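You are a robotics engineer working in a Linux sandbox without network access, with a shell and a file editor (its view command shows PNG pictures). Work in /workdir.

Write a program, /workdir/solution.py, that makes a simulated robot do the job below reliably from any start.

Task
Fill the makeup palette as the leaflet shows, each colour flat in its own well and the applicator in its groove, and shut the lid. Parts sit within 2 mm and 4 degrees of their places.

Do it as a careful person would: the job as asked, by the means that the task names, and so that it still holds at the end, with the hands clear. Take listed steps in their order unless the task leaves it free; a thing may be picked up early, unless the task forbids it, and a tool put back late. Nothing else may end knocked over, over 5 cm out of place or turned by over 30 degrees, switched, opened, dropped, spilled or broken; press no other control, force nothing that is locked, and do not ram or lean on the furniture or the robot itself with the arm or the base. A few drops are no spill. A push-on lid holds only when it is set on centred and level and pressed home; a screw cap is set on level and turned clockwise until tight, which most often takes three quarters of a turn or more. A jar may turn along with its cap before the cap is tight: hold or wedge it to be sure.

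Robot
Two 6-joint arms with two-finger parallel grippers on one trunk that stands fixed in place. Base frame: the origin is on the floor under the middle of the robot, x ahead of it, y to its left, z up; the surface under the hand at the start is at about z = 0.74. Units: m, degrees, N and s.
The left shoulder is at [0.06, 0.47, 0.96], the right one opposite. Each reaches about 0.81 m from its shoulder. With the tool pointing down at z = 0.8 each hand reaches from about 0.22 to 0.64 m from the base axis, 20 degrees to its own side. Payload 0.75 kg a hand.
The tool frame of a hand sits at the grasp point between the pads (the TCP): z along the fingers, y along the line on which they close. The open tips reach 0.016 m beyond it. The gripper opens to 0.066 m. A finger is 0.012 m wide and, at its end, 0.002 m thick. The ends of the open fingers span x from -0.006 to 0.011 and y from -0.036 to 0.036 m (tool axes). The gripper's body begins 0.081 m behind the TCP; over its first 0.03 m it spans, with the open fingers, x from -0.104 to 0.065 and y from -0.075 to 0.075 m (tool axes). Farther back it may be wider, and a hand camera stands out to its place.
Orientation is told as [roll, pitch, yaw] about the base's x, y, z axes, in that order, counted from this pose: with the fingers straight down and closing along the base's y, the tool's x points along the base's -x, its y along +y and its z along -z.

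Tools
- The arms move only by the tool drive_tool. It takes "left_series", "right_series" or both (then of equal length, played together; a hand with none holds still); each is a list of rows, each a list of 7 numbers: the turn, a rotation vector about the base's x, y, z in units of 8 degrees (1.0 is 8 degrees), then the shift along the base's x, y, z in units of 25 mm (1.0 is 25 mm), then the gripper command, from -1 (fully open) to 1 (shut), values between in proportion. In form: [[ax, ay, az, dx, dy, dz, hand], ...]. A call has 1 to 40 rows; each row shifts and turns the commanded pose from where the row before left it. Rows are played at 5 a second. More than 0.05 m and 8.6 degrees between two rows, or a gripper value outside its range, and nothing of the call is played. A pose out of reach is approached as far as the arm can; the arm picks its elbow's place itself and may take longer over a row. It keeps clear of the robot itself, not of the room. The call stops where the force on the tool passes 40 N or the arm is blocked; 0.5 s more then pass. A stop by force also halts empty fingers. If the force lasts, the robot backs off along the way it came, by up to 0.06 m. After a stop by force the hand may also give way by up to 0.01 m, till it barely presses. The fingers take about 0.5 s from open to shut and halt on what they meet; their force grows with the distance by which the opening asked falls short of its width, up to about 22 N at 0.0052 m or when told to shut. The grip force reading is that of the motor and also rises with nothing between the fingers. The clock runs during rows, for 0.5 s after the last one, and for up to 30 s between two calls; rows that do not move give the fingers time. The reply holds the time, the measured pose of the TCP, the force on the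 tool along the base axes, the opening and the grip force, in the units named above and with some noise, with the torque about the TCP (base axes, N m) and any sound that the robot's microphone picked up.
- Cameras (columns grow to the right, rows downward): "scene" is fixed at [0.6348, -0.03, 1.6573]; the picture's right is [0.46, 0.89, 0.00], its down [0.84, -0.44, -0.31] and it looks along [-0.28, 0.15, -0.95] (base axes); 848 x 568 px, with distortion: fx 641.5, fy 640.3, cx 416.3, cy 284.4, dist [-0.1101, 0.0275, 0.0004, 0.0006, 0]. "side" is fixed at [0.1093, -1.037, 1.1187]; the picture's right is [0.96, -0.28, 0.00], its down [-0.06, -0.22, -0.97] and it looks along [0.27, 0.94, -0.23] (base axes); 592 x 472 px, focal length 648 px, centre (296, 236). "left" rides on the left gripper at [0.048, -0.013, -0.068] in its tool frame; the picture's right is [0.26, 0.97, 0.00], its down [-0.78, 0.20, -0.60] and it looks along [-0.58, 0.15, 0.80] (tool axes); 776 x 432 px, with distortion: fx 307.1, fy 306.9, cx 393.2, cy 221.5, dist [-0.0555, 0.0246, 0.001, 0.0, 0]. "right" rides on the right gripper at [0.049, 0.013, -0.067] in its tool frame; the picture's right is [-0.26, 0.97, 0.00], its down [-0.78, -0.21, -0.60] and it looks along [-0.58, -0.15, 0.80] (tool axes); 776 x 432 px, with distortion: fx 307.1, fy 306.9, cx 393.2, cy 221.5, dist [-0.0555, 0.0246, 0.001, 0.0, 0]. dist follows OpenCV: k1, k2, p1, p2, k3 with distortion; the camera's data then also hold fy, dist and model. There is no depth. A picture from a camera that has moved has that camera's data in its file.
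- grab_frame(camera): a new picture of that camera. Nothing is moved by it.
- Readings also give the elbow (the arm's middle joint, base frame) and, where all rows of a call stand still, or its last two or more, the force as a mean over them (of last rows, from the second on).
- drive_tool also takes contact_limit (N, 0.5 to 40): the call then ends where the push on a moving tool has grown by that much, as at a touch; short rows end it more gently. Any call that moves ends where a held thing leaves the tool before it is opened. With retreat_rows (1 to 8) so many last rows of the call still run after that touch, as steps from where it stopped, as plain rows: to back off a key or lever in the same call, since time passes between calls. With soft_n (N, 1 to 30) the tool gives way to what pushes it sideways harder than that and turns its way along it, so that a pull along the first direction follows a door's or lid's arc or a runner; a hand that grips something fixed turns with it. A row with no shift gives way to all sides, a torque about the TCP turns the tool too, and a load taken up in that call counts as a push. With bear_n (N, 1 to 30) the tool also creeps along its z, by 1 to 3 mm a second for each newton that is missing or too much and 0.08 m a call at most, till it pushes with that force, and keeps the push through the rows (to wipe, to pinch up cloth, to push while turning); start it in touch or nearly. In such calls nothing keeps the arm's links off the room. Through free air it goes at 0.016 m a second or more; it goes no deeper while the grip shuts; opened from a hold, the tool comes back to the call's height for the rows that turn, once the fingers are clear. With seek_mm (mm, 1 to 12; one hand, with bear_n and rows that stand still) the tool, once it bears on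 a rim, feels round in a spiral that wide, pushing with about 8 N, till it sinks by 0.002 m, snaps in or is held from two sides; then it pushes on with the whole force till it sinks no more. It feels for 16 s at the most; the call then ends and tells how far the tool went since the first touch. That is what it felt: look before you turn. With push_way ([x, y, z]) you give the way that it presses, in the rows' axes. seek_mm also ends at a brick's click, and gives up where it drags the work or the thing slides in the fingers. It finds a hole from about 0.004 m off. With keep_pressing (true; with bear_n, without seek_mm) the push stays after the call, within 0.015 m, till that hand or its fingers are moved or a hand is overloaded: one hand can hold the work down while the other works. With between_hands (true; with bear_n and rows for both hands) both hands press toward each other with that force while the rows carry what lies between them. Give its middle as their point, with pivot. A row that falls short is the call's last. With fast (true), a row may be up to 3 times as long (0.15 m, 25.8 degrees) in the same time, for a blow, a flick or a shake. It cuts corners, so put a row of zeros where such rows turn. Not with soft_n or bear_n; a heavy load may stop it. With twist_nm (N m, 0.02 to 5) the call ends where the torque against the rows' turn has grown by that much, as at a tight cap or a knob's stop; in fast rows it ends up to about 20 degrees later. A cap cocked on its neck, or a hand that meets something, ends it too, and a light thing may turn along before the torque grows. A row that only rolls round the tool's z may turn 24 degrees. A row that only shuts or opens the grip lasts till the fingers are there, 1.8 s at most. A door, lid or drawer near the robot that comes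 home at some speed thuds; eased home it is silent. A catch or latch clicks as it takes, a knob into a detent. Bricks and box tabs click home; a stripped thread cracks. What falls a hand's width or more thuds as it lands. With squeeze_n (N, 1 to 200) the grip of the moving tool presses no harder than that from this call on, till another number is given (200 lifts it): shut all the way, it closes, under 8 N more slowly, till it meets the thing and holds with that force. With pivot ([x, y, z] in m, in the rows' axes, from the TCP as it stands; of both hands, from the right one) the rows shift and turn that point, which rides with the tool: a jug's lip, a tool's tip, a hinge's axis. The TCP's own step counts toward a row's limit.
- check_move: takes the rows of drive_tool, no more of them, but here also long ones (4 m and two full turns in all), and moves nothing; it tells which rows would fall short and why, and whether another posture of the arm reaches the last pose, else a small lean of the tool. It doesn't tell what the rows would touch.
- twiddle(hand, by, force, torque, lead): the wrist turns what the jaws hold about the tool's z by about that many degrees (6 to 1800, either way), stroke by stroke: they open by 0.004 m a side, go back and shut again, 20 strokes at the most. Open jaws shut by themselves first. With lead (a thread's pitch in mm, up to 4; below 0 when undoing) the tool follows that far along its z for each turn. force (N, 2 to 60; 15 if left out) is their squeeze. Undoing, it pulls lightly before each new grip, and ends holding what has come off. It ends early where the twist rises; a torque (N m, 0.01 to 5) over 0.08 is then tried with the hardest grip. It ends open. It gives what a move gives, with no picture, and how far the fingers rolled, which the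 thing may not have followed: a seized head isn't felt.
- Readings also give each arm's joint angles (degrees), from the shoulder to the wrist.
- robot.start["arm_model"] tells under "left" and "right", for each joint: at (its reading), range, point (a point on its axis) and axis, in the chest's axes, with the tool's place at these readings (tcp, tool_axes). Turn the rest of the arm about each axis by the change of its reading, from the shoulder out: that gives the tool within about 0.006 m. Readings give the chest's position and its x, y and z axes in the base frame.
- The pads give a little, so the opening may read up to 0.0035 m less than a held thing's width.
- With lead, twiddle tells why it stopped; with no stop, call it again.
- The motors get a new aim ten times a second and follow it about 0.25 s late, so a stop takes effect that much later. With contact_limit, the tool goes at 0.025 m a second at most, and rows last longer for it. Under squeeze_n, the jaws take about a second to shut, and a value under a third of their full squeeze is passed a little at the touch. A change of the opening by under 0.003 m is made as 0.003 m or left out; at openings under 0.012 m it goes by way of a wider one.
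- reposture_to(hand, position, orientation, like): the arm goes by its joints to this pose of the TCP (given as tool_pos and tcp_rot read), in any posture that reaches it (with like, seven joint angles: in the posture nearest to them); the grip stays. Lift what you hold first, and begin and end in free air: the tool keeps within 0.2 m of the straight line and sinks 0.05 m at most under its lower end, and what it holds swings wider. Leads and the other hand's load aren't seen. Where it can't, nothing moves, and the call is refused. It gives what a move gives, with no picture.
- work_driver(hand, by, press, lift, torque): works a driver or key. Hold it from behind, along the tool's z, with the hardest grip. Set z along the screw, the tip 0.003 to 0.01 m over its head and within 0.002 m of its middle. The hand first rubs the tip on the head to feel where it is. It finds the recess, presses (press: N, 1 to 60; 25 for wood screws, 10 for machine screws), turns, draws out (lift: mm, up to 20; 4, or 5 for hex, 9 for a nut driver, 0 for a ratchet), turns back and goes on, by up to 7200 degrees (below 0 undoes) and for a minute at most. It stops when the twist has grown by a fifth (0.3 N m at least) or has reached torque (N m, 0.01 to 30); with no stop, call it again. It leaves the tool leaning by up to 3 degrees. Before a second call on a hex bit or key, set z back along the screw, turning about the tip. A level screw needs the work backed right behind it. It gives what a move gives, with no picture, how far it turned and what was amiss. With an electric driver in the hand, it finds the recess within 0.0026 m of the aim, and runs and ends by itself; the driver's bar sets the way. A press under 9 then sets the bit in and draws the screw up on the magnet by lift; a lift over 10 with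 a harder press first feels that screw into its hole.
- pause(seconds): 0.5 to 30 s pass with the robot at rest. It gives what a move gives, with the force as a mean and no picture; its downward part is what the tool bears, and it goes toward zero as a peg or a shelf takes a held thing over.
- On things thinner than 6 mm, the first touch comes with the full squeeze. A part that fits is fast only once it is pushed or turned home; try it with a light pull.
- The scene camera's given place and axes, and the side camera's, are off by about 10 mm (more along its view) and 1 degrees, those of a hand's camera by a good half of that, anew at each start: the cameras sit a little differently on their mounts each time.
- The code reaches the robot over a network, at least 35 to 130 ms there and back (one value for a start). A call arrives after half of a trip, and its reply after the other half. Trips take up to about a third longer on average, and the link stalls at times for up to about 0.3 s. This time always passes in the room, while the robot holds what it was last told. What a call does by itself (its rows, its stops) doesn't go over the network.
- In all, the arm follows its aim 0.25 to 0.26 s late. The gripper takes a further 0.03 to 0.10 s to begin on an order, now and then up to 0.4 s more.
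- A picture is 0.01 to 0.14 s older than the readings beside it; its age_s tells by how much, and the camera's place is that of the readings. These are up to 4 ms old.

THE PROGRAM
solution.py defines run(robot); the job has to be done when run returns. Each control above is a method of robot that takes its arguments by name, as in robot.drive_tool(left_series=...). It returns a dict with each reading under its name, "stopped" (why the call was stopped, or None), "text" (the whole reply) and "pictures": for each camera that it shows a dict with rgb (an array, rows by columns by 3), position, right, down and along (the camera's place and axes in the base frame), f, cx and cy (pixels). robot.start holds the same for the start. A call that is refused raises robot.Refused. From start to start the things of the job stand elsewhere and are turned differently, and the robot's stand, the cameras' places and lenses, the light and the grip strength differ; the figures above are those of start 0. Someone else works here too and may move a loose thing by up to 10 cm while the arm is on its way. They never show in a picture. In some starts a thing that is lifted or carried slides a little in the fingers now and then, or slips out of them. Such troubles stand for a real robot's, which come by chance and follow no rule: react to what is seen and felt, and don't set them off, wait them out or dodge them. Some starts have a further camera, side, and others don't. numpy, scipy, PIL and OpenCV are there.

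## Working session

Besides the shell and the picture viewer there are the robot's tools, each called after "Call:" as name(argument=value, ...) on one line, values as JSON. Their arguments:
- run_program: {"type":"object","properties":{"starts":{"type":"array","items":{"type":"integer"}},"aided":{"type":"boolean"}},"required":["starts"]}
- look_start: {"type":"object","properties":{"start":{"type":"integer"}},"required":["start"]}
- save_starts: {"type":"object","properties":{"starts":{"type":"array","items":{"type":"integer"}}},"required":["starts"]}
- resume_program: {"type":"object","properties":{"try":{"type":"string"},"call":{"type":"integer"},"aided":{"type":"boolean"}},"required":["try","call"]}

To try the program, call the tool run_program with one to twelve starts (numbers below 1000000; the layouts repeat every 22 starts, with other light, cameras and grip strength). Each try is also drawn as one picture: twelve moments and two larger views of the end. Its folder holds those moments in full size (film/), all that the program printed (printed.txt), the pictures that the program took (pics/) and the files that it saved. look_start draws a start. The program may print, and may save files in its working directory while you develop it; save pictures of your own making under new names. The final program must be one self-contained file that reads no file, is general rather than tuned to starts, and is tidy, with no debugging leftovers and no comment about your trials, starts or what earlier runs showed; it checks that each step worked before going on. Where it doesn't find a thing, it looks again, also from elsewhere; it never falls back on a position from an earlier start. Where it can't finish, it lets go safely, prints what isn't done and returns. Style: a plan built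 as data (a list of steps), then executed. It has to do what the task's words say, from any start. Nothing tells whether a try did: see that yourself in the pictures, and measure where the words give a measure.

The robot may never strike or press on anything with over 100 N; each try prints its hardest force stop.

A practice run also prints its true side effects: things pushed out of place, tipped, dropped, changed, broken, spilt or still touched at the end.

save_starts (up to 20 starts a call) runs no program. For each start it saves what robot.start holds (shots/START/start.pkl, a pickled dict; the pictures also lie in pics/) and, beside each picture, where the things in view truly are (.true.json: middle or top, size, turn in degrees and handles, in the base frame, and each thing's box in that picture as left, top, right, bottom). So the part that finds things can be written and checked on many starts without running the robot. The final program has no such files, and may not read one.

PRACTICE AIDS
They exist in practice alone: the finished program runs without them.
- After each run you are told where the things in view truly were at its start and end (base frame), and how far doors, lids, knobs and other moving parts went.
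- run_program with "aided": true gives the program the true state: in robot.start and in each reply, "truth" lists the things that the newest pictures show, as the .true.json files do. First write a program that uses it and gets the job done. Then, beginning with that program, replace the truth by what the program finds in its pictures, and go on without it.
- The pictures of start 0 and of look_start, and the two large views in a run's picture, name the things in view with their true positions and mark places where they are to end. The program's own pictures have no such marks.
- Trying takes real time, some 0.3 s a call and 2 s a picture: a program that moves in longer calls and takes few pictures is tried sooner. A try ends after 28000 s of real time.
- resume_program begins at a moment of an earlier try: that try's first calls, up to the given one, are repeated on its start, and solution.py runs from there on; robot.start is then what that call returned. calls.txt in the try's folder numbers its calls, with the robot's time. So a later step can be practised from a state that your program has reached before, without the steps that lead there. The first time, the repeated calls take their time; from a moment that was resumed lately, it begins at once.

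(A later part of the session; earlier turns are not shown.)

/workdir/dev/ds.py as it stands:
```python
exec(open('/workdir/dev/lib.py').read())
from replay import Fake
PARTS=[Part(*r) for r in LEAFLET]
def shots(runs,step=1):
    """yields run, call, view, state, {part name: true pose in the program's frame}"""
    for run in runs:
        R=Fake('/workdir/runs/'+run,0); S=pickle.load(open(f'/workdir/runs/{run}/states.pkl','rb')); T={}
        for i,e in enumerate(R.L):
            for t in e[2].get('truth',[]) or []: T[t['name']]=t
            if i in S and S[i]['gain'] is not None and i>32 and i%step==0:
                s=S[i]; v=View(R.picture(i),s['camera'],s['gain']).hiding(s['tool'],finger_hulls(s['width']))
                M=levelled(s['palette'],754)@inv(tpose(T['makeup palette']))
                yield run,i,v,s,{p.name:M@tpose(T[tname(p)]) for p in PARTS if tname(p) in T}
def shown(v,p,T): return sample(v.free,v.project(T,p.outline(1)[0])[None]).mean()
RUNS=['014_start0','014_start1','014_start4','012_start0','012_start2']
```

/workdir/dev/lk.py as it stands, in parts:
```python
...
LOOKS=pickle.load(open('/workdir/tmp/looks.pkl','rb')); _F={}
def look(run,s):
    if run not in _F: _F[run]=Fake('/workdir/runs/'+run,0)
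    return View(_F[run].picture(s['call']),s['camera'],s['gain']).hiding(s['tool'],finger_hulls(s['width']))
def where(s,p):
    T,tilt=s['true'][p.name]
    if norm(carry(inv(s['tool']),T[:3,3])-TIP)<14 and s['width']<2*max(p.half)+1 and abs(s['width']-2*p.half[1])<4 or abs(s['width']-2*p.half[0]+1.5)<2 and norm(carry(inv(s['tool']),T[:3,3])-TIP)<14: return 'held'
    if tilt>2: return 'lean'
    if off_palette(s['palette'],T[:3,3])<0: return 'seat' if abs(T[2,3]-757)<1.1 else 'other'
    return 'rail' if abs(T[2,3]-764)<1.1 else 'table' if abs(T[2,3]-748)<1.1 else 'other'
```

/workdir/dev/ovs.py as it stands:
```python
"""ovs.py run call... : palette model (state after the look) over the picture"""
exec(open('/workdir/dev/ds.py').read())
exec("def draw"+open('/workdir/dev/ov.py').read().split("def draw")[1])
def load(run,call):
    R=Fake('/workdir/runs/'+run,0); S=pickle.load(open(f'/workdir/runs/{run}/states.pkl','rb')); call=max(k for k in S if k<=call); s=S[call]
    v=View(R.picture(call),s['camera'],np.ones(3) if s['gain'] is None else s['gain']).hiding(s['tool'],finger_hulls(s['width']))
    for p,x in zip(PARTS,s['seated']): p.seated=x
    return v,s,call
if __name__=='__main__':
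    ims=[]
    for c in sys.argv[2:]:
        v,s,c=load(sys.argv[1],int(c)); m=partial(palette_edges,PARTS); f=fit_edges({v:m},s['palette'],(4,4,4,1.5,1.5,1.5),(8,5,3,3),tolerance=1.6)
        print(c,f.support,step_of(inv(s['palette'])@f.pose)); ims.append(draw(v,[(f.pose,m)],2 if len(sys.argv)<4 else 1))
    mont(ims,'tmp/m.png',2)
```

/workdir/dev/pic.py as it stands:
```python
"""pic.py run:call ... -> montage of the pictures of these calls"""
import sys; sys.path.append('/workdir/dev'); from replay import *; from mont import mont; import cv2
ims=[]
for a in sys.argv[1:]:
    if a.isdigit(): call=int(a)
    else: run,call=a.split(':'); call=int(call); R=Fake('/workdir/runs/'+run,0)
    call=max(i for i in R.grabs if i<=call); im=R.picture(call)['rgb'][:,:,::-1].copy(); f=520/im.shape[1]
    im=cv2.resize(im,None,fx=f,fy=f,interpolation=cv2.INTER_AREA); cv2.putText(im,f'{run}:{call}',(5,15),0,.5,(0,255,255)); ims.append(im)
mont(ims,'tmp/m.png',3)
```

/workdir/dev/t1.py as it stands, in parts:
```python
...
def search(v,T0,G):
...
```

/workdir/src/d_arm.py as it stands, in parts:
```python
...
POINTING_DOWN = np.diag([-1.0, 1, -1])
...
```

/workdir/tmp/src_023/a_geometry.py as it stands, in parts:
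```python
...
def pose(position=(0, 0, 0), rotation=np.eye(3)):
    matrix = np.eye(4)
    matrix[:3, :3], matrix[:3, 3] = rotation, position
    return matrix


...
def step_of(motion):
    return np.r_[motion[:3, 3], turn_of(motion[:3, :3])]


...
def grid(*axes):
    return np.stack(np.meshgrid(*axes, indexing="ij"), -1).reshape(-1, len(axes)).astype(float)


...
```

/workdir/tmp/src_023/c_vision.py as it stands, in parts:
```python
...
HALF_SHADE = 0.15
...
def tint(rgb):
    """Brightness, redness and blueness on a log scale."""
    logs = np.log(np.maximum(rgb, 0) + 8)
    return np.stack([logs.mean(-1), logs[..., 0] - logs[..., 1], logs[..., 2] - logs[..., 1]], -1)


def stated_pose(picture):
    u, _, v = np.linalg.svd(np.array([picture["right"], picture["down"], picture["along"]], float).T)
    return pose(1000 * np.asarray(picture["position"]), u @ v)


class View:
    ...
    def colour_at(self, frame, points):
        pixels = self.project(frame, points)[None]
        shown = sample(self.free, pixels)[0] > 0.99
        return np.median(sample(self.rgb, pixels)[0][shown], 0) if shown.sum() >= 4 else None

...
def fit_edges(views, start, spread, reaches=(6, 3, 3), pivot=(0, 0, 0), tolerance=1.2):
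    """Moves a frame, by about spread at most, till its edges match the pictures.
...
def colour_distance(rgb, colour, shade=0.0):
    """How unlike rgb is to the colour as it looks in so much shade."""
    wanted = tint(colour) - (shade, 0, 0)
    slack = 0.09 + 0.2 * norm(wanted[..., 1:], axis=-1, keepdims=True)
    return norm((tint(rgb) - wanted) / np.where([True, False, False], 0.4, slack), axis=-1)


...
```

```bash
cd /workdir; cat > dev/ins.py <<'EOF'
"""insertion errors in heading coordinates"""
import re,sys,glob,numpy as np
np.set_printoptions(suppress=True,precision=2,linewidth=200)
def nums(s): return np.array([float(x) for x in re.findall(r'-?\d+\.?\d*(?:e-?\d+)?',s)])
def rz(a): a=np.radians(a); return np.array([[np.cos(a),-np.sin(a)],[np.sin(a),np.cos(a)]])
rows=[];fails=[]
for run in sorted(sum((glob.glob(f'/workdir/runs/{p}*') for p in sys.argv[1:]),[])):
    L=open(run+'/debug.txt').read().split('\n'); g=None; mine=[]
    for i,l in enumerate(L):
        m=re.match(r'\[\d+\] grasp (\w+) (\w+) \[(.*?)\] \[(.*?)\]',l)
        if m: g=(m[1],m[2],nums(m[4])); fresh=False
        m=re.match(r'\[\d+\] pressed: free (\S+) at \[(.*?)\]',l)
        if m and 'TRUTH' in L[i+1]:
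            est=nums(m[2]); t=nums(re.search(r'\[([^\]]*)\] tilt',L[i+1])[1]); py=float(L[i+1].split()[-1]); tb=rz(py)@t[:2]
            if not fresh: mine.append([*(rz(-g[2][2])@(tb-est[:2])),t[2]-8-est[2],g[2][0],g[2][1],g[1]=='right',*(rz(-g[2][2])@est[:2])])
            fresh=True
        m=re.match(r'\[\d+\] lie (\w+) (\S+) (\d+) \[(.*?)\] highest (\S+)',l)
        if m and g and fresh and m[1]==g[0]:
            fresh=False
            if float(m[5])>2.3: fails.append((run[-11:],g[0],g[1],g[2],(rz(py-g[2][2])@nums(m[4])[:2]).round(1),m[5],np.round(mine[-1][6:],1)))
    mine=np.array(mine); rows.append(mine)
    print(run[-11:],len(mine),*[f'{a} {np.median(mine[mine[:,5]==k][:,:3],0)} sd {mine[mine[:,5]==k][:,:3].std(0)}' for k,a in enumerate('LR') if (mine[:,5]==k).any()])
A=np.vstack(rows); print(len(A),A[:,:3].mean(0),A[:,:3].std(0),'est',A[:,6:].mean(0),A[:,6:].std(0))
for top in (0,1):
    for tilt in (10,18,26,34,40):
        k=(A[:,3]==top)&(A[:,4]==tilt)
        if k.any(): print(top,tilt,k.sum(),A[k,:3].mean(0),A[k,:3].std(0))
for f in fails: print(*f)
EOF
python3 dev/ins.py 022 024
```

```text
022_start10 13 L [-0.5   0.58  0.81] sd [0.58 0.4  0.57] R [0.46 0.83 0.2 ] sd [0.37 0.04 0.25]
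022_start11 13 L [-0.77 -0.14  0.11] sd [0.23 0.36 0.31] R [-1.48  0.06  0.66] sd [0.81 0.32 0.47]
022_start13 13 L [-0.08  0.15 -0.29] sd [0.41 0.28 0.63] R [0.71 0.58 0.31] sd [0.24 0.44 0.77]
022_start14 15 L [-0.76  0.11  0.31] sd [0.58 0.44 0.43] R [-0.38 -1.06  0.16] sd [0.88 0.67 3.51]
022_start17 15 L [-0.01 -0.5   0.27] sd [0.69 0.43 0.6 ] R [ 1.13 -0.06  0.16] sd [0.39 0.41 0.71]
022_start18 13 L [-0.57  0.28 -0.17] sd [0.74 0.48 0.73] R [0.6  0.61 0.12] sd [0.42 0.53 0.99]
022_start19 13 L [-0.27 -0.59  0.33] sd [0.72 0.61 0.49] R [ 0.4  -0.4  -0.01] sd [0.25 0.17 0.65]
022_start20 15 L [ 0.32 -0.01  0.16] sd [0.31 0.35 0.53] R [-0.3  -0.57  0.54] sd [0.51 0.52 0.55]
/022_start3 13 L [-0.6  -0.78  0.37] sd [0.67 0.58 0.64] R [-0.38 -0.9  -0.31] sd [0.58 0.76 0.4 ]
/022_start6 14 L [ 0.11 -0.24  0.61] sd [0.34 0.29 0.25] R [ 0.53 -0.42  0.62] sd [0.31 0.73 0.64]
/022_start7 13 L [-0.01  0.02  0.44] sd [0.6  0.52 0.34] R [-0.68 -0.67  0.5 ] sd [0.31 0.26 0.3 ]
/022_start9 18 L [-0.09  0.01  0.47] sd [0.23 0.37 0.62] R [ 0.82 -0.11  0.33] sd [0.4  0.27 0.54]
024_start23 21 L [ 0.17 -0.41  0.76] sd [0.63 0.4  0.57] R [ 0.79 -0.16  0.58] sd [0.61 0.56 0.56]
024_start25 15 L [-0.34 -0.37 -0.4 ] sd [0.51 0.4  0.49] R [0.05 0.69 0.41] sd [0.48 0.51 0.84]
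024_start26 13 L [0.52 1.35 1.08] sd [0. 0. 0.] R [-0.21 -0.24  0.47] sd [0.59 0.58 0.58]
024_start27 13 L [-0.37 -0.49  0.49] sd [0.41 0.4  0.48] R [ 0.67 -0.38  0.5 ] sd [0.92 0.13 0.85]
024_start29 13 L [-0.36 -0.84  0.34] sd [0.19 0.45 0.35] R [-0.38 -0.05  0.19] sd [0.6  0.68 0.31]
024_start31 13 L [-0.03  0.59  0.02] sd [0.48 0.4  0.42] R [-0.19  0.66  0.04] sd [0.47 0.22 0.49]
024_start32 13 L [-0.76  0.01  0.51] sd [0.27 0.51 0.41] R [-1.3   0.45  0.09] sd [0.24 0.5  0.47]
024_start35 14 L [-0.29 -0.36  0.25] sd [0.68 0.57 0.32] R [-0.51 -0.27  0.57] sd [0.4  0.43 0.68]
024_start37 13 L [-0.57  0.59  0.22] sd [0.7  0.64 0.77] R [0.8  0.64 0.09] sd [0.63 0.08 0.36]
024_start40 14 L [-0.38  0.53  0.01] sd [0.21 0.26 0.01] R [0.83 0.09 0.45] sd [0.38 0.38 0.69]
024_start41 15 L [-0.37  0.16  0.25] sd [0.64 0.52 0.63] R [ 0.97 -0.14 -0.34] sd [0.65 0.14 0.61]
024_start42 15 L [-0.62 -0.7   0.29] sd [0.37 0.65 0.47] R [-0.94  0.52  0.08] sd [0.74 0.75 0.35]
340 [-0.12 -0.06  0.33] [0.76 0.65 0.76] est [0.32 0.12] [0.76 0.66]
1 10 1 [-2.01  2.02  0.18] [0. 0. 0.]
1 18 20 [ 0.17 -0.05  0.35] [0.78 0.81 0.42]
1 26 167 [-0.08 -0.07  0.27] [0.75 0.63 0.63]
1 34 103 [-0.15 -0.09  0.42] [0.78 0.61 1.03]
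1 40 49 [-0.25 -0.01  0.37] [0.66 0.68 0.58]
022_start14 blusher right [ 1. 34. 86.] [1.7 0.5] 5.2 [ 1.9 -0. ]
022_start17 brown left [  1.  26. -74.] [0.6 0.2] 3.8 [1.7 0.8]
022_start17 black left [  1.  34. -74.] [0.3 0.1] 3.7 [ 1. -0.]
022_start19 purple left [  1.  26. -26.] [ 0.4 -0. ] 3.9 [ 1.5 -0.1]
022_start20 black left [  1.  40. -71.] [0.2 0. ] 3.7 [1.2 0.4]
022_start20 black right [  1.  26. 100.] [-1.  -1.7] 6.9 [ 0.2 -0.4]
/022_start6 green left [  1.  26. -77.] [0.  0.2] 3.9 [1.2 0.2]
/022_start9 green left [  1.  26. -88.] [0.  0.3] 3.3 [ 0.8 -0.1]
/022_start9 green right [ 1. 26. 22.] [1.2 0.1] 5.0 [0.4 0.3]
/022_start9 applicator right [ 1. 18. 92.] [4.5 0.7] 2.6 [ 1.4 -0.5]
/022_start9 black right [ 1. 26. 22.] [-0.8 -0.9] 5.3 [-1.2 -0.3]
024_start23 yellow right [ 1. 34.  8.] [ 1.  -0.1] 4.7 [1.3 0.6]
024_start23 yellow right [ 1. 34.  8.] [1.2 0. ] 5.3 [0.4 0.4]
024_start23 yellow right [ 1. 34.  8.] [ 1. -0.] 4.8 [1.  0.6]
024_start23 orange right [ 1. 26.  8.] [1.8 0.1] 5.9 [0.6 0. ]
024_start23 brown left [  1.  34. -42.] [1.7 2.1] 6.9 [ 2.8 -0.6]
024_start23 brown right [ 1. 26.  9.] [0.1 0.1] 2.6 [-0.1  0.4]
024_start23 applicator right [ 1. 18. 99.] [ 0.9 -0.5] 6.2 [ 0.6 -0.3]
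024_start23 applicator right [ 1. 26. 99.] [ 0.1 -0.5] 5.4 [ 1.1 -0.4]
024_start25 blue left [  1.  40. -36.] [0.5 4.2] 8.0 [0.1 0.3]
024_start25 applicator right [ 1. 18. 85.] [4.9 0.1] 5.6 [ 1.  -0.2]
024_start35 green left [  1.  26. -18.] [0.1 0.1] 3.4 [ 1.1 -0. ]
024_start41 purple left [  1.  26. -26.] [0.5 0.2] 4.3 [ 1.3 -0.4]
024_start41 brown left [  1.  26. -15.] [0.8 1.1] 5.1 [ 1.1 -0.9]
024_start42 yellow right [ 1. 34. -1.] [-0. -0.] 3.3 [1.7 0.6]
024_start42 green left [  1.  34. -81.] [0.4 0.3] 5.0 [1.7 0.7]
```

```bash
cd /workdir; grep -v TEXT runs/024_start37/debug.txt | grep -B8 -A6 "MISHAP" | grep -v "arrived\|sink" | cut -c1-200 | head -40; echo; grep -v TEXT runs/024_start40/debug.txt | grep -B42 "MISHAP.*white" | cut -c1-200
```

```text
  [511] palette fit 0.23 124
  [511] palette fit 0.21 118
  [511] palette fit 0.2 118
[511] grasp highlighter left [  1.  34. 330.] [  1.  34. 390.] 2.3 [390. 340. 748.]
  [511] route -1.53 0.0 0.0 0.0 0.0
  [515] part highlighter 1.0 found [-0.24  0.67 -0.06] lean 0.0 residual [-0.03 -0.   -0.01  0.1  -0.45 -0.  ] z 748.0
[517] MISHAP Mishap('the highlighter is not where it was')
  [518] route -1.37 0.0 0.0 0.0 0.0
  [521] palette fit 0.22 122
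  [521] palette fit 0.21 120
  [521] palette fit 0.2 122
--
  [572] press 0.88 [-0.24  1.14 -0.09 -0.1  -0.63  0.09]
[574] set down [0.52 0.33 0.45]
[576] grasp highlighter left [ 1. 18. 90.] [  1.  18. 172.] 1.8 [378.45  70.21 756.81]
  [576] route -2.5 0.0 0.0 0.0 0.0
  [579] part highlighter 1.0 found [ 0.26 -0.01 -0.77] lean 0.1 residual [ 0.02 -0.14 -0.56  1.07 -0.34  0.07] z 748.0
[581] MISHAP Mishap('the highlighter is not where it was')
  [582] route -2.21 0.0 0.0 0.0 0.0
  [584] palette fit 0.22 119
  [584] palette fit 0.22 121
  [584] palette fit 0.2 122

  [32] yellow [426.43   5.86 764.  ]
  [32] orange [533.67  66.88 764.  ]
  [32] red [420.45 115.84 764.  ]
  [32] purple [536.57  11.82 764.  ]
  [32] blue [475.58 118.85 764.  ]
  [32] green [423.52  60.87 764.  ]
  [32] brown [530.5  122.26 764.  ]
  [32] black [478.85  63.64 764.  ]
  [32] highlighter [ 457.93 -321.96  764.  ]
  [32] blusher [ 402.93 -321.54  764.  ]
  [32] bronzer [ 513.71 -322.6   764.  ]
  [32] applicator [ 457.84 -387.45  764.  ]
[32] hook 2.6 ('right', (True, 40, 90), (80, 15))
[32] grasp white right [ 1. 26. 20.] [ 1. 26.  2.] 0.8 [480.72 -94.89 757.02]
  [32] route -2.01 0.0 0.0 0.0 0.0
  [34] arrived right [1.26 1.34 1.18] offset [ 0.06  0.03 -0.06 -0.07 -0.03  0.01]
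  [36] part white 1.0 found [ 0.51 -0.01 -3.56] lean 0.0 residual [-0.26  0.03 -2.97  0.06 -0.02 -0.04] z 763.9
  [37] arrived right [-1.96 -0.96 -1.95] offset [ 0.06  0.    0.05 -0.02  0.12 -0.1 ]
  [38] part white 0.95 found [-0.55  0.09 -2.03] lean 0.0 residual [-0.33  0.06 -1.75  0.1   0.1  -0.81] z 763.8
  [39] sink [ 2.42  2.45 -7.13] [ 0.2   0.69  0.2   0.02 -0.34  0.05]
  [40] sink [ 0.65 -0.61 -8.31] [-0.22  1.   -0.69 -0.09 -0.03  0.04]
  [41] sink [ 0.6  -0.13 -5.72] [-0.32  0.9  -0.56 -0.03 -0.23 -0.02]
  [42] sink [-0.2  -0.94 -4.22] [-0.4   0.67 -0.17 -0.08 -0.34  0.07]
  [43] sink [1.1  1.9  0.55] [-0.46  0.75 -0.38  0.25  0.34 -0.3 ]
  [44] sink [-1.18 -0.62 -3.71] [-0.42  0.74 -0.09 -0.07 -0.46 -0.21]
  [45] sink [-0.58  0.52 -1.53] [ 0.05  0.61  0.7  -0.16 -0.53  0.02]
  [46] sink [-0.61 -0.26 -1.72] [ 0.07  0.77 -0.19 -0.33 -0.25  0.23]
  [47] sink [-0.76 -0.57 -1.72] [ 0.06  0.88 -0.29 -0.27 -0.12  0.26]
  [48] sink [-0.52 -0.57 -0.93] [ 0.06  0.89 -0.31 -0.35 -0.17  0.31]
  [49] sink [-0.85 -1.62 -1.23] [ 0.03  1.01 -0.47 -0.24  0.24  0.18]
  [50] sink [0.57 1.71 3.14] [ 0.02  0.9  -0.03  0.09  0.13  0.14]
[50] again [0.57 1.71 3.14]
  [51] arrived right [-2.16 -0.95 -2.74] offset [ 0.02  0.12 -0.38 -0.01  0.35 -0.12]
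  [51] sink [ 2.19  0.94 -6.41] [ 0.25 -0.92  0.62 -0.16 -0.1   0.24]
  [52] sink [ 1.37  0.13 -7.61] [-0.24  0.73 -0.56  0.04  0.05  0.19]
  [53] sink [-0.22 -1.75 -8.79] [-0.32  0.84 -0.26 -0.    0.01  0.23]
  [54] sink [-0.65 -1.21 -6.2 ] [-0.37  0.75  0.53  0.12  0.26 -0.14]
  [55] sink [-1.04 -1.24 -5.21] [-0.31  0.68  0.69  0.01  0.43 -0.03]
  [56] sink [-0.22  0.89 -2.22] [-0.28  0.54  0.67  0.08  0.27  0.04]
  [57] sink [-0.37  0.8  -2.22] [ 0.16  0.57  0.07  0.03 -0.04  0.12]
  [58] sink [-0.55 -0.26 -2.72] [ 0.24  0.75 -0.08  0.01  0.22  0.11]
  [59] sink [0.4  0.14 0.27] [ 0.26  0.54  0.85 -0.31  0.08  0.33]
[60] MISHAP Mishap("the fingers don't get round the white")
```

```bash
cd /workdir; cat dev/lead.py; python3 dev/lead.py 024_start40 right 33 66 | cut -c1-220
```

```text
"""lead.py run hand a b: commanded minus measured joints, call by call"""
exec(open('/workdir/dev/ds.py').read())
def leads(run,h):
    R=Fake('/workdir/runs/'+run,0); arm=Arm(R,h,[]); cmd=None
    for i,(n,k,d) in enumerate(R.L):
        if n=='reposture_to' and k['hand']==h:
            cmd=pose(np.array(k['position'])*1000,Rotation.from_euler('xyz',k['orientation'],degrees=True).as_matrix()@POINTING_DOWN)
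        elif n=='drive_tool' and h+'_series' in k and cmd is not None:
            for r in k[h+'_series']: cmd=pose(cmd[:3,3]+25*np.array(r[3:6]),turned(8*np.array(r[:3]))@cmd[:3,:3])
        else: continue
        arm.reading=d; yield i,n,len(k.get(h+'_series',[])),arm.joints,arm.inverse(cmd)-arm.joints,cmd[:3,3]-arm.read_pose()[:3,3],d
if __name__=='__main__':
    np.set_printoptions(precision=1)
    for i,n,rows,j,lead,off,d in leads(sys.argv[1],sys.argv[2]):
        if int(sys.argv[3])<=i<int(sys.argv[4]) and (rows>8 or rows==0 or len(sys.argv)>5): print(i,n[:5],rows,j.round(),lead,off,d.get('stopped') or '')
33 drive 40 [  54.   47.   65.  -20.   49. -130.] [ 0.2 -0.4 -1.3 -0.2 -0.3 -0.5] [ 3.7  7.8 12.5] 
34 drive 9 [  54.   53.   57.  -21.   47. -140.] [ 0.3 -0.6 -1.  -0.1  0.  -0.5] [ 0.9  7.1 12.8] 
37 drive 10 [  54.   55.   58.  -21.   44. -139.] [ 0.3 -0.4 -0.8 -0.2  0.3  0.1] [0.8 4.9 9.1] 
61 drive 10 [  54.   54.   57.  -21.   45. -139.] [-0.  -2.3 -0.4  0.   0.   0.1] [ 4.5  5.8 27.8] 
62 drive 15 [  58.   57.   53.  -37.   53. -110.] [ 0.4 -0.6 -1.1 -0.5  0.1  0.3] [ 0.8  7.9 14.6] 
65 drive 10 [  59.   59.   54.  -38.   51. -108.] [ 0.3 -0.7 -0.8 -0.3 -0.1 -0. ] [ 0.9  7.3 13. ] 
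```

```bash
cd /workdir; python3 dev/pic.py 024_start37:511 515 517 579 581 584
```

```text
(no output)
```

View /workdir/tmp/m.png

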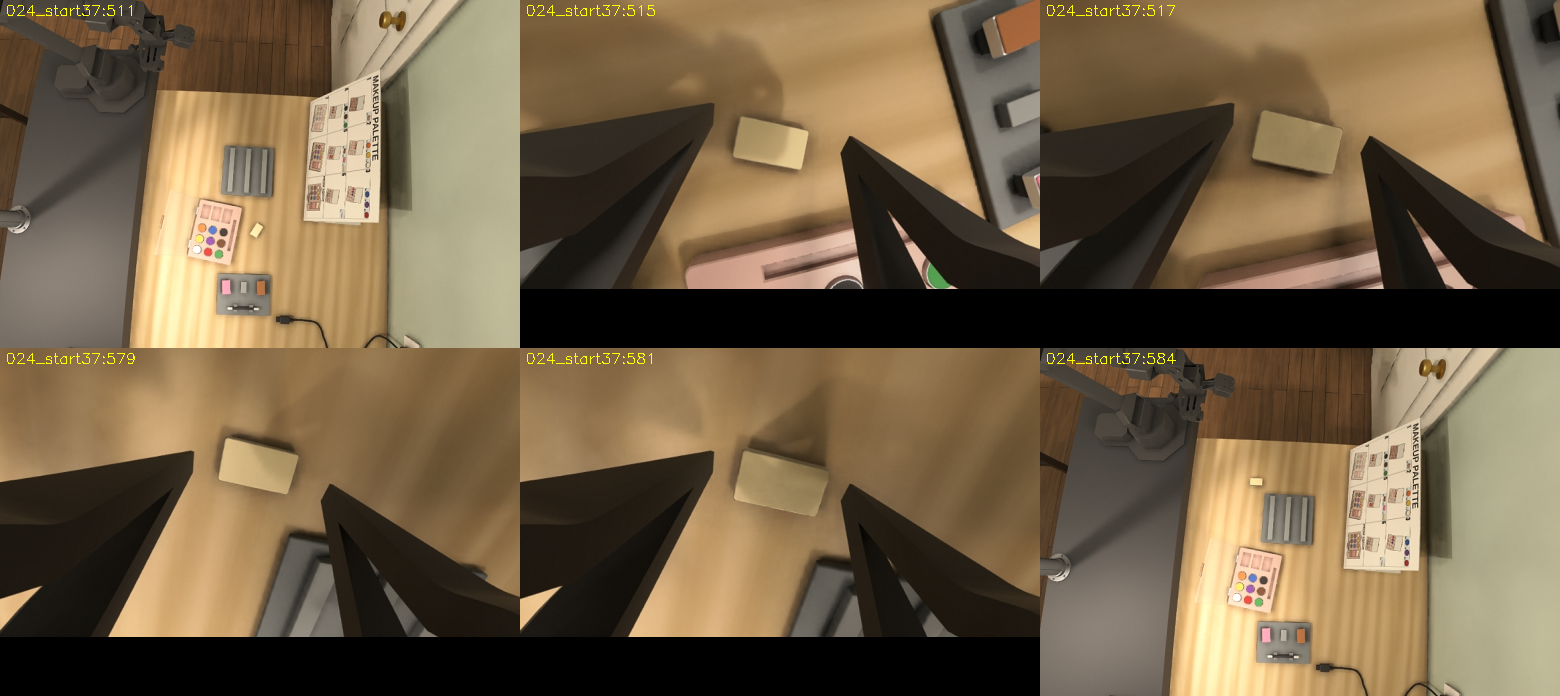

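```bash
cd /workdir; cat dev/ds.py | head -30; cat dev/lk.py; cat dev/cache.py; cat tmp/t10.py; python3 dev/lead.py 024_start40 right 37 62 all | cut -c1-220
```

```text
exec(open('/workdir/dev/lib.py').read())
from replay import Fake
PARTS=[Part(*r) for r in LEAFLET]
def shots(runs,step=1):
    """yields run, call, view, state, {part name: true pose in the program's frame}"""
    for run in runs:
        R=Fake('/workdir/runs/'+run,0); S=pickle.load(open(f'/workdir/runs/{run}/states.pkl','rb')); T={}
        for i,e in enumerate(R.L):
            for t in e[2].get('truth',[]) or []: T[t['name']]=t
            if i in S and S[i]['gain'] is not None and i>32 and i%step==0:
                s=S[i]; v=View(R.picture(i),s['camera'],s['gain']).hiding(s['tool'],finger_hulls(s['width']))
                M=levelled(s['palette'],754)@inv(tpose(T['makeup palette']))
                yield run,i,v,s,{p.name:M@tpose(T[tname(p)]) for p in PARTS if tname(p) in T}
def shown(v,p,T): return sample(v.free,v.project(T,p.outline(1)[0])[None]).mean()
RUNS=['014_start0','014_start1','014_start4','012_start0','012_start2']
exec(open('/workdir/dev/ovs.py').read().split("if __name__")[0])
np.set_printoptions(legacy='1.25',precision=2,suppress=True)
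LOOKS=pickle.load(open('/workdir/tmp/looks.pkl','rb')); _F={}
def look(run,s):
    if run not in _F: _F[run]=Fake('/workdir/runs/'+run,0)
    return View(_F[run].picture(s['call']),s['camera'],s['gain']).hiding(s['tool'],finger_hulls(s['width']))
def where(s,p):
    T,tilt=s['true'][p.name]
    if norm(carry(inv(s['tool']),T[:3,3])-TIP)<14 and s['width']<2*max(p.half)+1 and abs(s['width']-2*p.half[1])<4 or abs(s['width']-2*p.half[0]+1.5)<2 and norm(carry(inv(s['tool']),T[:3,3])-TIP)<14: return 'held'
    if tilt>2: return 'lean'
    if off_palette(s['palette'],T[:3,3])<0: return 'seat' if abs(T[2,3]-757)<1.1 else 'other'
    return 'rail' if abs(T[2,3]-764)<1.1 else 'table' if abs(T[2,3]-748)<1.1 else 'other'
"""builds tmp/looks.pkl: for each run, list of (call, state with median gain, truth poses in the program's frame)"""
exec(open('/workdir/dev/ovs.py').read().split("if __name__")[0])
out={}
for run in sys.argv[1:]:
    R=Fake('/workdir/runs/'+run,0); S=pickle.load(open(f'/workdir/runs/{run}/states.pkl','rb')); T={}; cols={'left':[],'right':[]}; L=[]
    for i,e in enumerate(R.L):
        for t in e[2].get('truth',[]) or []: T[t['name']]=t
        if i in S and S[i]['gain'] is not None and i>32:
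            s=dict(S[i]); v=View(R.picture(i),s['camera']).hiding(s['tool'],finger_hulls(s['width']))
            c=v.colour_at(s['palette'],grid(np.arange(-86,30,36),(-46,-10,26,62),[0]))
            if c is not None: cols[s['arm']].append((c[0] if c[0]<245 else max(c[0],1.24*c[1]),c[1],c[2]))
            M=levelled(s['palette'],754)@inv(tpose(T['makeup palette']))
            s['true']={p.name:(M@tpose(T[tname(p)]),T[tname(p)].get('tilt',0)) for p in PARTS if tname(p) in T}; s['call']=i; L.append(s)
    for s in L: s['gain']=PALETTE_COLOUR/np.median(cols[s['arm']],0)
    out[run]=L
old=pickle.load(open('tmp/looks.pkl','rb')) if os.path.exists('tmp/looks.pkl') else {}
pickle.dump({**old,**out},open('tmp/looks.pkl','wb'))
exec(open('/workdir/dev/lk.py').read())
rng=np.random.default_rng(0)
for name in sys.argv[1:]:
    p=[p for p in PARTS if p.name==name][0]; res={}
    for run,L in LOOKS.items():
        for s in L:
            if p.name not in s['true']: continue
            T,tilt=s['true'][p.name]; w=where(s,p)
            if w=='held' or norm((s['camera']-T)[:3,3])>135 or len(res.get(w,[]))>70: continue
            v=look(run,s)
            if shown(v,p,T)<0.85: continue
            F=part_finds(v,p,near_guesses(v,p,pose(rng.normal(0,1.2,3))@T))
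            res.setdefault(w,[]).append([np.nan]*3 if not F else [apart(F[0],T),F[0][2,3]-T[2,3],lean_of(F[0])-tilt])
    for w,r in res.items():
        r=np.array(r); ok=r[~np.isnan(r[:,0])]; print(name,w,len(r),'none',len(r)-len(ok),*([] if not len(ok) else ['xy',np.percentile(ok[:,0],(50,90,100)).round(1),'z',np.percentile(ok[:,1],(0,10,50,90,100)).round(1),'lean',np.percentile(ok[:,2],(0,50,90,100)).round()]))
37 drive 10 [  54.   55.   58.  -21.   44. -139.] [ 0.3 -0.4 -0.8 -0.2  0.3  0.1] [0.8 4.9 9.1] 
39 drive 4 [  54.   56.   58.  -22.   45. -139.] [ 0.2 -0.6 -0.8  0.   0.  -0.1] [ 1.4  6.2 11.4] 
40 drive 3 [  54.   56.   57.  -21.   44. -139.] [-0.2 -0.3 -1.7 -0.1  0.3 -0.1] [ 6.9  4.9 13.4] 
41 drive 3 [  54.   56.   57.  -22.   45. -139.] [-0.3 -0.4 -1.5 -0.   0.1 -0.1] [ 7.7  4.6 13.9] 
42 drive 3 [  54.   57.   56.  -21.   45. -139.] [-0.4 -0.6 -1.1 -0.1  0.  -0. ] [ 7.9  3.2 14.2] 
43 drive 3 [  54.   57.   57.  -22.   44. -138.] [-0.4 -0.5 -1.4  0.2  0.7 -0.4] [ 7.6  1.8 13.4] 
44 drive 3 [  54.   57.   56.  -22.   45. -139.] [-0.4 -0.5 -1.1 -0.1 -0.1 -0.3] [ 7.9  3.  13.1] 
45 drive 3 [  54.   57.   56.  -21.   45. -139.] [ 0.1 -0.7 -0.3 -0.2 -0.2 -0.1] [2.  3.7 9.6] 
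46 drive 3 [  54.   57.   56.  -21.   45. -139.] [ 0.1 -0.5 -1.2 -0.3  0.1  0.1] [ 4.2  6.  13.3] 
47 drive 3 [  54.   57.   56.  -21.   44. -139.] [ 0.1 -0.4 -1.3 -0.3  0.2  0.1] [ 4.1  5.8 12.5] 
48 drive 3 [  54.   57.   56.  -21.   45. -139.] [ 0.1 -0.4 -1.3 -0.4  0.2  0.2] [ 4.4  5.9 12.6] 
49 drive 3 [  54.   57.   56.  -21.   44. -139.] [ 0.1 -0.3 -1.5 -0.3  0.6  0.1] [ 4.2  4.9 11.7] 
50 drive 3 [  54.   57.   57.  -22.   44. -139.] [ 0.  -0.4 -1.   0.1  0.5  0. ] [ 2.7  4.1 10. ] 
51 drive 6 [  54.   56.   57.  -21.   45. -139.] [ 0.2 -2.4 -0.2 -0.3 -0.2  0.1] [ 3.2  8.2 28.2] 
52 drive 3 [  54.   56.   57.  -21.   45. -139.] [-0.3 -0.7 -1.4 -0.1 -0.1  0.1] [ 7.6  5.4 16.9] 
53 drive 3 [  54.   56.   56.  -21.   45. -139.] [-0.3 -0.6 -1.1 -0.2 -0.1  0.1] [ 7.4  3.4 13.9] 
54 drive 3 [  54.   56.   56.  -21.   45. -138.] [-0.4 -0.7 -0.3 -0.   0.2 -0.2] [ 5.2 -0.5  9.5] 
55 drive 3 [  54.   57.   56.  -21.   45. -139.] [-0.3 -0.8 -0.1 -0.1  0.3 -0.1] [ 4.3 -1.1  9.2] 
56 drive 3 [  54.   57.   56.  -21.   45. -139.] [-0.3 -0.9 -0.1 -0.1  0.2 -0.1] [ 4.4  0.1 11. ] 
57 drive 3 [  54.   57.   56.  -21.   45. -139.] [ 0.2 -0.9 -0.7 -0.1 -0.1  0. ] [ 2.8  6.5 14.9] 
58 drive 3 [  54.   57.   56.  -21.   45. -139.] [ 0.2 -0.7 -0.9 -0.1  0.1  0. ] [ 2.   6.5 13.5] 
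59 drive 3 [  54.   57.   56.  -21.   45. -139.] [ 0.3 -0.9  0.1 -0.5 -0.   0.2] [ 0.4  3.5 10.5] 
60 drive 2 [  54.   57.   55.  -21.   46. -139.] [-0.  -1.4 -0.5  0.  -0.5  0. ] [ 4.6  6.7 19.4] 
61 drive 10 [  54.   54.   57.  -21.   45. -139.] [-0.  -2.3 -0.4  0.   0.   0.1] [ 4.5  5.8 27.8] 
```

```bash
cd /workdir; cat > tmp/t22.py <<'EOF'
import pickle,sys,glob,numpy as np
np.set_printoptions(suppress=True,precision=1,linewidth=200)
for run in sorted(glob.glob('runs/022*')+glob.glob('runs/024*')):
    L=pickle.load(open(run+'/log.pkl','rb')); o={'left':[],'right':[]}
    for i in range(2,len(L)):
        n,k,d=L[i]
        for h in o:
            rows=k.get(h+'_series')
            still=(n=='grab_frame' and k['camera']==h)
            if still and h+'_tool_pos' in d and h+'_tool_pos' in L[i-1][2]:
                o[h].append((i,1000*np.linalg.norm(np.subtract(d[h+'_tool_pos'],L[i-1][2][h+'_tool_pos']))))
    print(run[5:],*[f"{h} n={len(v)} med {np.median([x for _,x in v]):.2f} >1: {[(i,round(float(x),1)) for i,x in v if x>1][:8]}" for h,v in o.items()])
EOF
python3 tmp/t22.py | cut -c1-260; python3 dev/cache.py 024_start37 024_start40; cat > tmp/t23.py <<'EOF'
exec(open('/workdir/dev/lk.py').read())
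p=PARTS[9]
for s in LOOKS['024_start37']:
    if s['call'] in (515,517,579,581):
        v=look('024_start37',s); T=s['true'][p.name][0]
        f=fit_edges({v:partial(part_edges,p)},T,(15,15,12,.3,.3,8),(10,6,3,3),tolerance=1.)
        seen=v.colour_at(f.pose,grid(*(np.linspace(-0.6*h,0.6*h,7) for h in p.half),[0]))
        print(s['call'],round(f.support,2),f.count,seen,tint(seen),[(q.name,round(float(colour_distance(seen,q.colour,HALF_SHADE)),2)) for q in PARTS[9:12]],tint(p.colour),tint(PARTS[11].colour),s['gain'])
EOF
python3 tmp/t23.py
```

```text
022_start10 left n=0 med nan >1: [] right n=0 med nan >1: []
022_start11 left n=0 med nan >1: [] right n=0 med nan >1: []
022_start13 left n=0 med nan >1: [] right n=0 med nan >1: []
022_start14 left n=0 med nan >1: [] right n=0 med nan >1: []
022_start17 left n=0 med nan >1: [] right n=0 med nan >1: []
022_start18 left n=0 med nan >1: [] right n=0 med nan >1: []
022_start19 left n=0 med nan >1: [] right n=0 med nan >1: []
022_start20 left n=0 med nan >1: [] right n=0 med nan >1: []
022_start3 left n=0 med nan >1: [] right n=0 med nan >1: []
022_start6 left n=0 med nan >1: [] right n=0 med nan >1: []
022_start7 left n=0 med nan >1: [] right n=0 med nan >1: []
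022_start9 left n=0 med nan >1: [] right n=0 med nan >1: []
024_start23 left n=0 med nan >1: [] right n=0 med nan >1: []
024_start25 left n=0 med nan >1: [] right n=0 med nan >1: []
024_start26 left n=0 med nan >1: [] right n=0 med nan >1: []
024_start27 left n=0 med nan >1: [] right n=0 med nan >1: []
024_start29 left n=0 med nan >1: [] right n=0 med nan >1: []
024_start31 left n=0 med nan >1: [] right n=0 med nan >1: []
024_start32 left n=0 med nan >1: [] right n=0 med nan >1: []
024_start35 left n=0 med nan >1: [] right n=0 med nan >1: []
024_start37 left n=0 med nan >1: [] right n=0 med nan >1: []
024_start40 left n=0 med nan >1: [] right n=0 med nan >1: []
024_start41 left n=0 med nan >1: [] right n=0 med nan >1: []
024_start42 left n=0 med nan >1: [] right n=0 med nan >1: []
515 1.0 66 [155.82 137.04  99.13] [ 4.92  0.12 -0.3 ] [('highlighter', 1.63), ('blusher', 3.23), ('bronzer', 1.69)] [ 5.49  0.04 -0.17] [ 4.74  0.4  -0.44] [0.86 0.88 0.93]
517 0.92 61 [131.51 115.77  83.09] [ 4.76  0.12 -0.31] [('highlighter', 1.92), ('blusher', 3.36), ('bronzer', 1.54)] [ 5.49  0.04 -0.17] [ 4.74  0.4  -0.44] [0.86 0.88 0.93]
579 1.0 66 [174.93 154.4  115.68] [ 5.04  0.12 -0.27] [('highlighter', 1.27), ('blusher', 3.03), ('bronzer', 1.92)] [ 5.49  0.04 -0.17] [ 4.74  0.4  -0.44] [0.86 0.88 0.93]
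581 1.0 66 [133.9  117.92  84.17] [ 4.77  0.12 -0.31] [('highlighter', 1.92), ('blusher', 3.38), ('bronzer', 1.54)] [ 5.49  0.04 -0.17] [ 4.74  0.4  -0.44] [0.86 0.88 0.93]
numpy/_core/fromnumeric.py:3860: RuntimeWarning: Mean of empty slice.
  return _methods._mean(a, axis=axis, dtype=dtype,
numpy/_core/_methods.py:144: RuntimeWarning: invalid value encountered in scalar divide
  ret = ret.dtype.type(ret / rcount)
```

```bash
cd /workdir; cat > tmp/t22.py <<'EOF'
exec(open('/workdir/dev/lib.py').read())
np.set_printoptions(suppress=True,precision=1,linewidth=200)
for run in sorted(glob.glob('runs/022*')+glob.glob('runs/024*')):
    L=pickle.load(open(run+'/log.pkl','rb')); o={'left':[],'right':[]}
    def rp(d,h): return pose(1000*np.array(d[h+'_tool_pos']),Rotation.from_euler('xyz',d[h+'_tcp_rot'],degrees=True).as_matrix()@POINTING_DOWN)
    M={h:inv(rp(L[0][2],h))@stated_pose(L[0][2]['pictures'][h]) for h in o}
    for i in range(2,len(L)):
        n,k,d=L[i]
        if n=='grab_frame' and k['camera'] in o and L[i-1][0]=='drive_tool':
            h=k['camera']; o[h].append((i,norm((stated_pose(d['pictures'][h])@inv(M[h])-rp(L[i-1][2],h))[:3,3])))
    print(run[5:],*[f"{h} n={len(v)} med {np.median([x for _,x in v]):.2f} >1: {[(i,round(float(x),1)) for i,x in v if x>1][:6]}" for h,v in o.items()])
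EOF
python3 tmp/t22.py | cut -c1-260
```

```text
022_start10 left n=61 med 0.41 >1: [] right n=73 med 1.01 >1: [(9, 1.0), (39, 1.1), (54, 1.0), (75, 1.2), (83, 1.0), (85, 1.0)]
022_start11 left n=118 med 0.53 >1: [] right n=49 med 1.10 >1: [(9, 1.4), (15, 1.0), (17, 1.0), (408, 1.0), (419, 1.1), (424, 1.2)]
022_start13 left n=61 med 0.36 >1: [] right n=35 med 0.71 >1: [(589, 1.1)]
022_start14 left n=70 med 0.40 >1: [] right n=41 med 0.82 >1: [(522, 1.2), (690, 1.1), (693, 1.0), (727, 1.0)]
022_start17 left n=47 med 0.55 >1: [] right n=72 med 1.27 >1: [(12, 1.2), (14, 1.2), (16, 1.7), (36, 1.5), (38, 1.3), (50, 1.6)]
022_start18 left n=47 med 0.62 >1: [(332, 1.0)] right n=55 med 1.04 >1: [(47, 1.3), (49, 1.3), (59, 1.3), (61, 1.2), (80, 1.4), (82, 1.2)]
022_start19 left n=82 med 0.42 >1: [] right n=44 med 1.01 >1: [(13, 1.0), (15, 1.0), (17, 1.1), (495, 1.0), (519, 1.2), (542, 1.0)]
022_start20 left n=39 med 0.37 >1: [] right n=77 med 1.08 >1: [(8, 1.1), (10, 1.1), (12, 1.1), (16, 1.5), (36, 1.1), (38, 1.1)]
022_start3 left n=60 med 0.49 >1: [(305, 1.1)] right n=44 med 1.37 >1: [(9, 1.3), (11, 1.4), (13, 1.4), (15, 1.6), (17, 1.6), (23, 1.1)]
022_start6 left n=45 med 0.40 >1: [] right n=61 med 0.91 >1: [(16, 1.1), (36, 1.1), (38, 1.1), (64, 1.4), (66, 1.3), (69, 1.1)]
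022_start7 left n=45 med 0.46 >1: [(121, 1.0)] right n=54 med 0.70 >1: [(17, 1.0), (146, 1.3)]
022_start9 left n=102 med 0.26 >1: [] right n=142 med 1.23 >1: [(18, 1.1), (20, 1.3), (89, 1.1), (372, 1.1), (374, 1.1), (406, 1.3)]
024_start23 left n=47 med 0.28 >1: [] right n=128 med 1.14 >1: [(8, 1.2), (10, 1.2), (75, 1.4), (77, 1.3), (91, 1.6), (93, 1.4)]
024_start25 left n=49 med 0.22 >1: [] right n=61 med 0.66 >1: [(80, 1.0)]
024_start26 left n=11 med 0.31 >1: [] right n=82 med 0.52 >1: []
024_start27 left n=59 med 0.47 >1: [] right n=29 med 0.92 >1: [(14, 1.0), (16, 1.2), (404, 1.2), (422, 1.1), (424, 1.1), (441, 1.1)]
024_start29 left n=45 med 0.36 >1: [] right n=50 med 0.88 >1: [(9, 1.3), (15, 1.1), (174, 1.2), (196, 1.1), (381, 1.1), (383, 1.1)]
024_start31 left n=62 med 0.55 >1: [] right n=32 med 0.78 >1: [(8, 1.1), (10, 1.2), (16, 1.0), (457, 1.3), (474, 1.1), (476, 1.0)]
024_start32 left n=59 med 0.55 >1: [] right n=32 med 0.93 >1: [(39, 1.1), (41, 1.3), (76, 1.0), (418, 1.3), (515, 1.0), (533, 1.1)]
024_start35 left n=78 med 0.38 >1: [] right n=31 med 0.87 >1: [(8, 1.2), (10, 1.1), (14, 1.3), (16, 1.0), (641, 1.1), (660, 1.2)]
024_start37 left n=77 med 0.50 >1: [] right n=28 med 1.27 >1: [(9, 1.8), (11, 1.8), (13, 1.6), (15, 1.2), (19, 1.3), (478, 1.3)]
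024_start40 left n=19 med 0.50 >1: [] right n=80 med 0.83 >1: [(16, 1.0), (36, 1.1), (38, 1.1), (66, 1.1), (122, 1.1), (139, 1.1)]
024_start41 left n=83 med 0.23 >1: [] right n=29 med 0.91 >1: [(17, 1.1), (646, 1.3), (648, 1.2), (683, 1.1), (688, 1.2), (690, 1.1)]
024_start42 left n=41 med 0.60 >1: [(502, 1.1)] right n=72 med 0.60 >1: [(51, 1.0), (109, 1.0), (223, 1.0), (718, 1.0), (777, 1.2)]
```

```bash
cd /workdir; python3 dev/cache.py 024_start23 024_start26 024_start32 024_start35 024_start41 024_start42 024_start25; cat > tmp/t24.py <<'EOF'
exec(open('/workdir/dev/lk.py').read())
D=[]
for run,L in LOOKS.items():
    for s in L[::2]:
        v=None
        for k,p in enumerate(PARTS):
            if p.name not in s['true']: continue
            T,tilt=s['true'][p.name]
            if tilt>20 or norm((s['camera']-T)[:3,3])>170: continue
            v=v or look(run,s)
            if shown(v,p,T)<0.85: continue
            seen=v.colour_at(T,grid(*(np.linspace(-0.5*h,0.5*h,7) for h in p.half),[0]))
            if seen is not None: D.append((run,s['call'],k,where(s,p),seen,norm((s['camera']-T)[:3,3])))
pickle.dump(D,open('tmp/cols.pkl','wb')); print(len(D),list(LOOKS))
EOF
python3 tmp/t24.py
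```

```text
3033 ['016_start0', '016_start15', '016_start16', '016_start5', '022_start10', '022_start11', '022_start13', '022_start14', '022_start17', '022_start18', '022_start19', '022_start20', '022_start3', '022_start6', '022_start7', '022_start9', '024_start37', '024_start40', '024_start23', '024_start26', '024_start32', '024_start35', '024_start41', '024_start42', '024_start25']
```

```bash
cd /workdir; cat > tmp/t22.py <<'EOF'
exec(open('/workdir/dev/lib.py').read())
np.set_printoptions(suppress=True,precision=2,linewidth=200)
for run in sorted(glob.glob('runs/024*')):
    L=pickle.load(open(run+'/log.pkl','rb')); o={'left':[],'right':[]}
    def rp(d,h): return pose(1000*np.array(d[h+'_tool_pos']),Rotation.from_euler('xyz',d[h+'_tcp_rot'],degrees=True).as_matrix()@POINTING_DOWN)
    M={h:inv(rp(L[0][2],h))@stated_pose(L[0][2]['pictures'][h]) for h in o}
    for i in range(2,len(L)):
        n,k,d=L[i]
        if n=='grab_frame' and k['camera'] in o and L[i-1][0]=='drive_tool':
            h=k['camera']; o[h].append(step_of(inv(rp(L[i-1][2],h))@stated_pose(d['pictures'][h])@inv(M[h])))
    for h,v in o.items(): print(run[5:],h[0],np.mean(v,0),np.std(v,0))
print(L[0][2]['pictures']['right'], L[0][2]['right_tool_pos'],L[0][2]['right_tcp_rot'])
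n,k,d=[e for e in L if e[0]=='grab_frame' and e[1]['camera']=='right'][0]; print({a:b for a,b in d.items() if a!='truth'})
n,k,d=[e for e in L if e[0]=='drive_tool'][5]; print({a:b for a,b in d.items() if a!='truth'})
EOF
python3 tmp/t22.py | cut -c1-1200
```

```text
024_start23 l [ 0.11 -0.14  0.05  0.06 -0.06 -0.04] [0.17 0.16 0.16 0.04 0.03 0.03]
024_start23 r [ 0.95  0.09  0.52  0.04 -0.05  0.01] [0.26 0.24 0.2  0.04 0.04 0.03]
024_start25 l [-0.03 -0.09  0.02 -0.04 -0.07 -0.  ] [0.14 0.13 0.16 0.04 0.03 0.02]
024_start25 r [ 0.21 -0.49 -0.07 -0.01 -0.01  0.01] [0.24 0.23 0.19 0.04 0.03 0.03]
024_start26 l [ 0.03  0.2  -0.12 -0.02  0.19  0.03] [0.13 0.17 0.16 0.04 0.03 0.04]
024_start26 r [-0.26  0.1  -0.   -0.12  0.12  0.03] [0.28 0.3  0.19 0.07 0.07 0.04]
024_start27 l [ 0.02  0.3  -0.28 -0.02 -0.17  0.04] [0.16 0.17 0.17 0.04 0.03 0.03]
024_start27 r [ 0.3   0.69  0.27  0.01 -0.15  0.06] [0.33 0.3  0.26 0.07 0.06 0.03]
024_start29 l [-0.15  0.19  0.12 -0.25  0.04 -0.08] [0.16 0.18 0.17 0.03 0.04 0.03]
024_start29 r [-0.47 -0.56  0.05 -0.13 -0.02 -0.07] [0.35 0.29 0.24 0.07 0.04 0.04]
024_start31 l [-0.34 -0.37  0.    0.03  0.05 -0.04] [0.18 0.15 0.14 0.04 0.03 0.03]
024_start31 r [ 0.11 -0.66  0.23  0.02 -0.03  0.01] [0.28 0.3  0.17 0.04 0.04 0.03]
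024_start32 l [-0.16  0.23 -0.37 -0.01 -0.05  0.01] [0.18 0.21 0.17 0.04 0.04 0.03]
024_start32 r [-0.64 -0.48 -0.27 -0.01 -0.09  0.06] [0.28 0.33 0.23 0.04 0.05 0.04]
024_start35 l [ 0.02  0.26 -0.15  0.06 -0.09  0.01] [0.15 0.19 0.16 0.04 0.03 0.03]
024_start35 r [-0.3   0.65 -0.15  0.02 -0.08  0.06] [0.24 0.39 0.17 0.04 0.06 0.03]
024_start37 l [-0.21 -0.33 -0.11  0.17  0.08  0.06] [0.17 0.21 0.17 0.08 0.05 0.04]
024_start37 r [ 0.63 -0.89  0.53  0.02  0.15 -0.  ] [0.29 0.38 0.24 0.07 0.06 0.04]
024_start40 l [ 0.3  -0.28  0.19  0.09 -0.03 -0.  ] [0.2  0.19 0.19 0.04 0.04 0.03]
024_start40 r [0.64 0.19 0.2  0.08 0.02 0.04] [0.33 0.32 0.24 0.05 0.05 0.03]
024_start41 l [ 0.06  0.   -0.07  0.22 -0.08  0.03] [0.16 0.16 0.15 0.05 0.04 0.03]
024_start41 r [ 0.77  0.45  0.17  0.17 -0.12  0.1 ] [0.2  0.19 0.21 0.05 0.06 0.03]
024_start42 l [-0.42 -0.08  0.36  0.24  0.1   0.04] [0.17 0.17 0.18 0.04 0.06 0.03]
024_start42 r [-0.4  -0.03 -0.24  0.08  0.12 -0.01] [0.27 0.32 0.22 0.09 0.06 0.04]
{'position': array([ 0.26, -0.16,  1.15]), 'right': array([ 0.25,  0.97, -0.02]), 'down': array([ 0.78, -0.19,  0.59]), 'along': array([ 0.57, -0.16, -0.81]), 'f': 307.1, 'cx': 393.2, 'cy': 221.5, 'fy': 306.9, 'dist': array([-0.06,  0.02,  0.  ,  0.  ,  0.  ]), 'model': 'radial', 'age_s': 0.031} [0.3107, -0.1688, 1.0791] [-0.9, 0.7, 0.3]
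{'stopped': None, 'taken': '', 'pictures': {'right': {'position': array([ 0.42, -0.16,  0.96]), 'right': array([-0.97,  0.23, -0.12]), 'down': array([0.21, 0.96, 0.2 ]), 'along': array([ 0.16,  0.17, -0.97]), 'f': 307.1, 'cx': 393.2, 'cy': 221.5, 'fy': 306.9, 'dist': array([-0.06,  0.02,  0.  ,  0.  ,  0.  ]), 'model': 'radial', 'age_s': 0.042}}}
{'stopped': None, 'time_s': 34.5, 'left_tool_pos': [0.2571, 0.4698, 0.9945], 'left_tcp_rot': [-0.2, 0.4, 0.1], 'left_ft_force': [2.3, -1.7, -0.4], 'left_mean force': [2.4, -1.59, -0.45], 'left_moment': [0.02, -0.09, 0.13], 'left_width': 0.066, 'left_grip_force': 0.1, 'left_joint angles': [-0.2, -29.6, 0.0, 130.3, 0.2, 79.7, -0.2], 'left_elbow': [-0.0361, 0.4698, 1.25], 'right_tool_pos': [0.4345, -0.1492, 0.8792], 'right_tcp_rot': [-0.4, 25.7, 89.7], 'right_ft_force': [0.8, 1.0, -0.2], 'right_mean force': [2.47, 2.61, 0.45], 'right_moment': [0.11, -0.06, 0.04], 'right_width': 0.0657, 'right_grip_force': 0.0, 'right_joint angles': [47.5, 46.9, 0.0, 55.2, -17.4, 97.0, -41.6], 'right_elbow': [0.235, -0.2788, 1.1221], "right joints allow a turn about the tool's z of": [210.0, -130.0], 'chest position': [-0.0001, -0.0002, 0.96], 'chest axes': [[1.0, 0.0, 0.0], [0.0, 1.0, 0.0], [0.0, 0.0, 1.0]], 'pictures': {}}
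```

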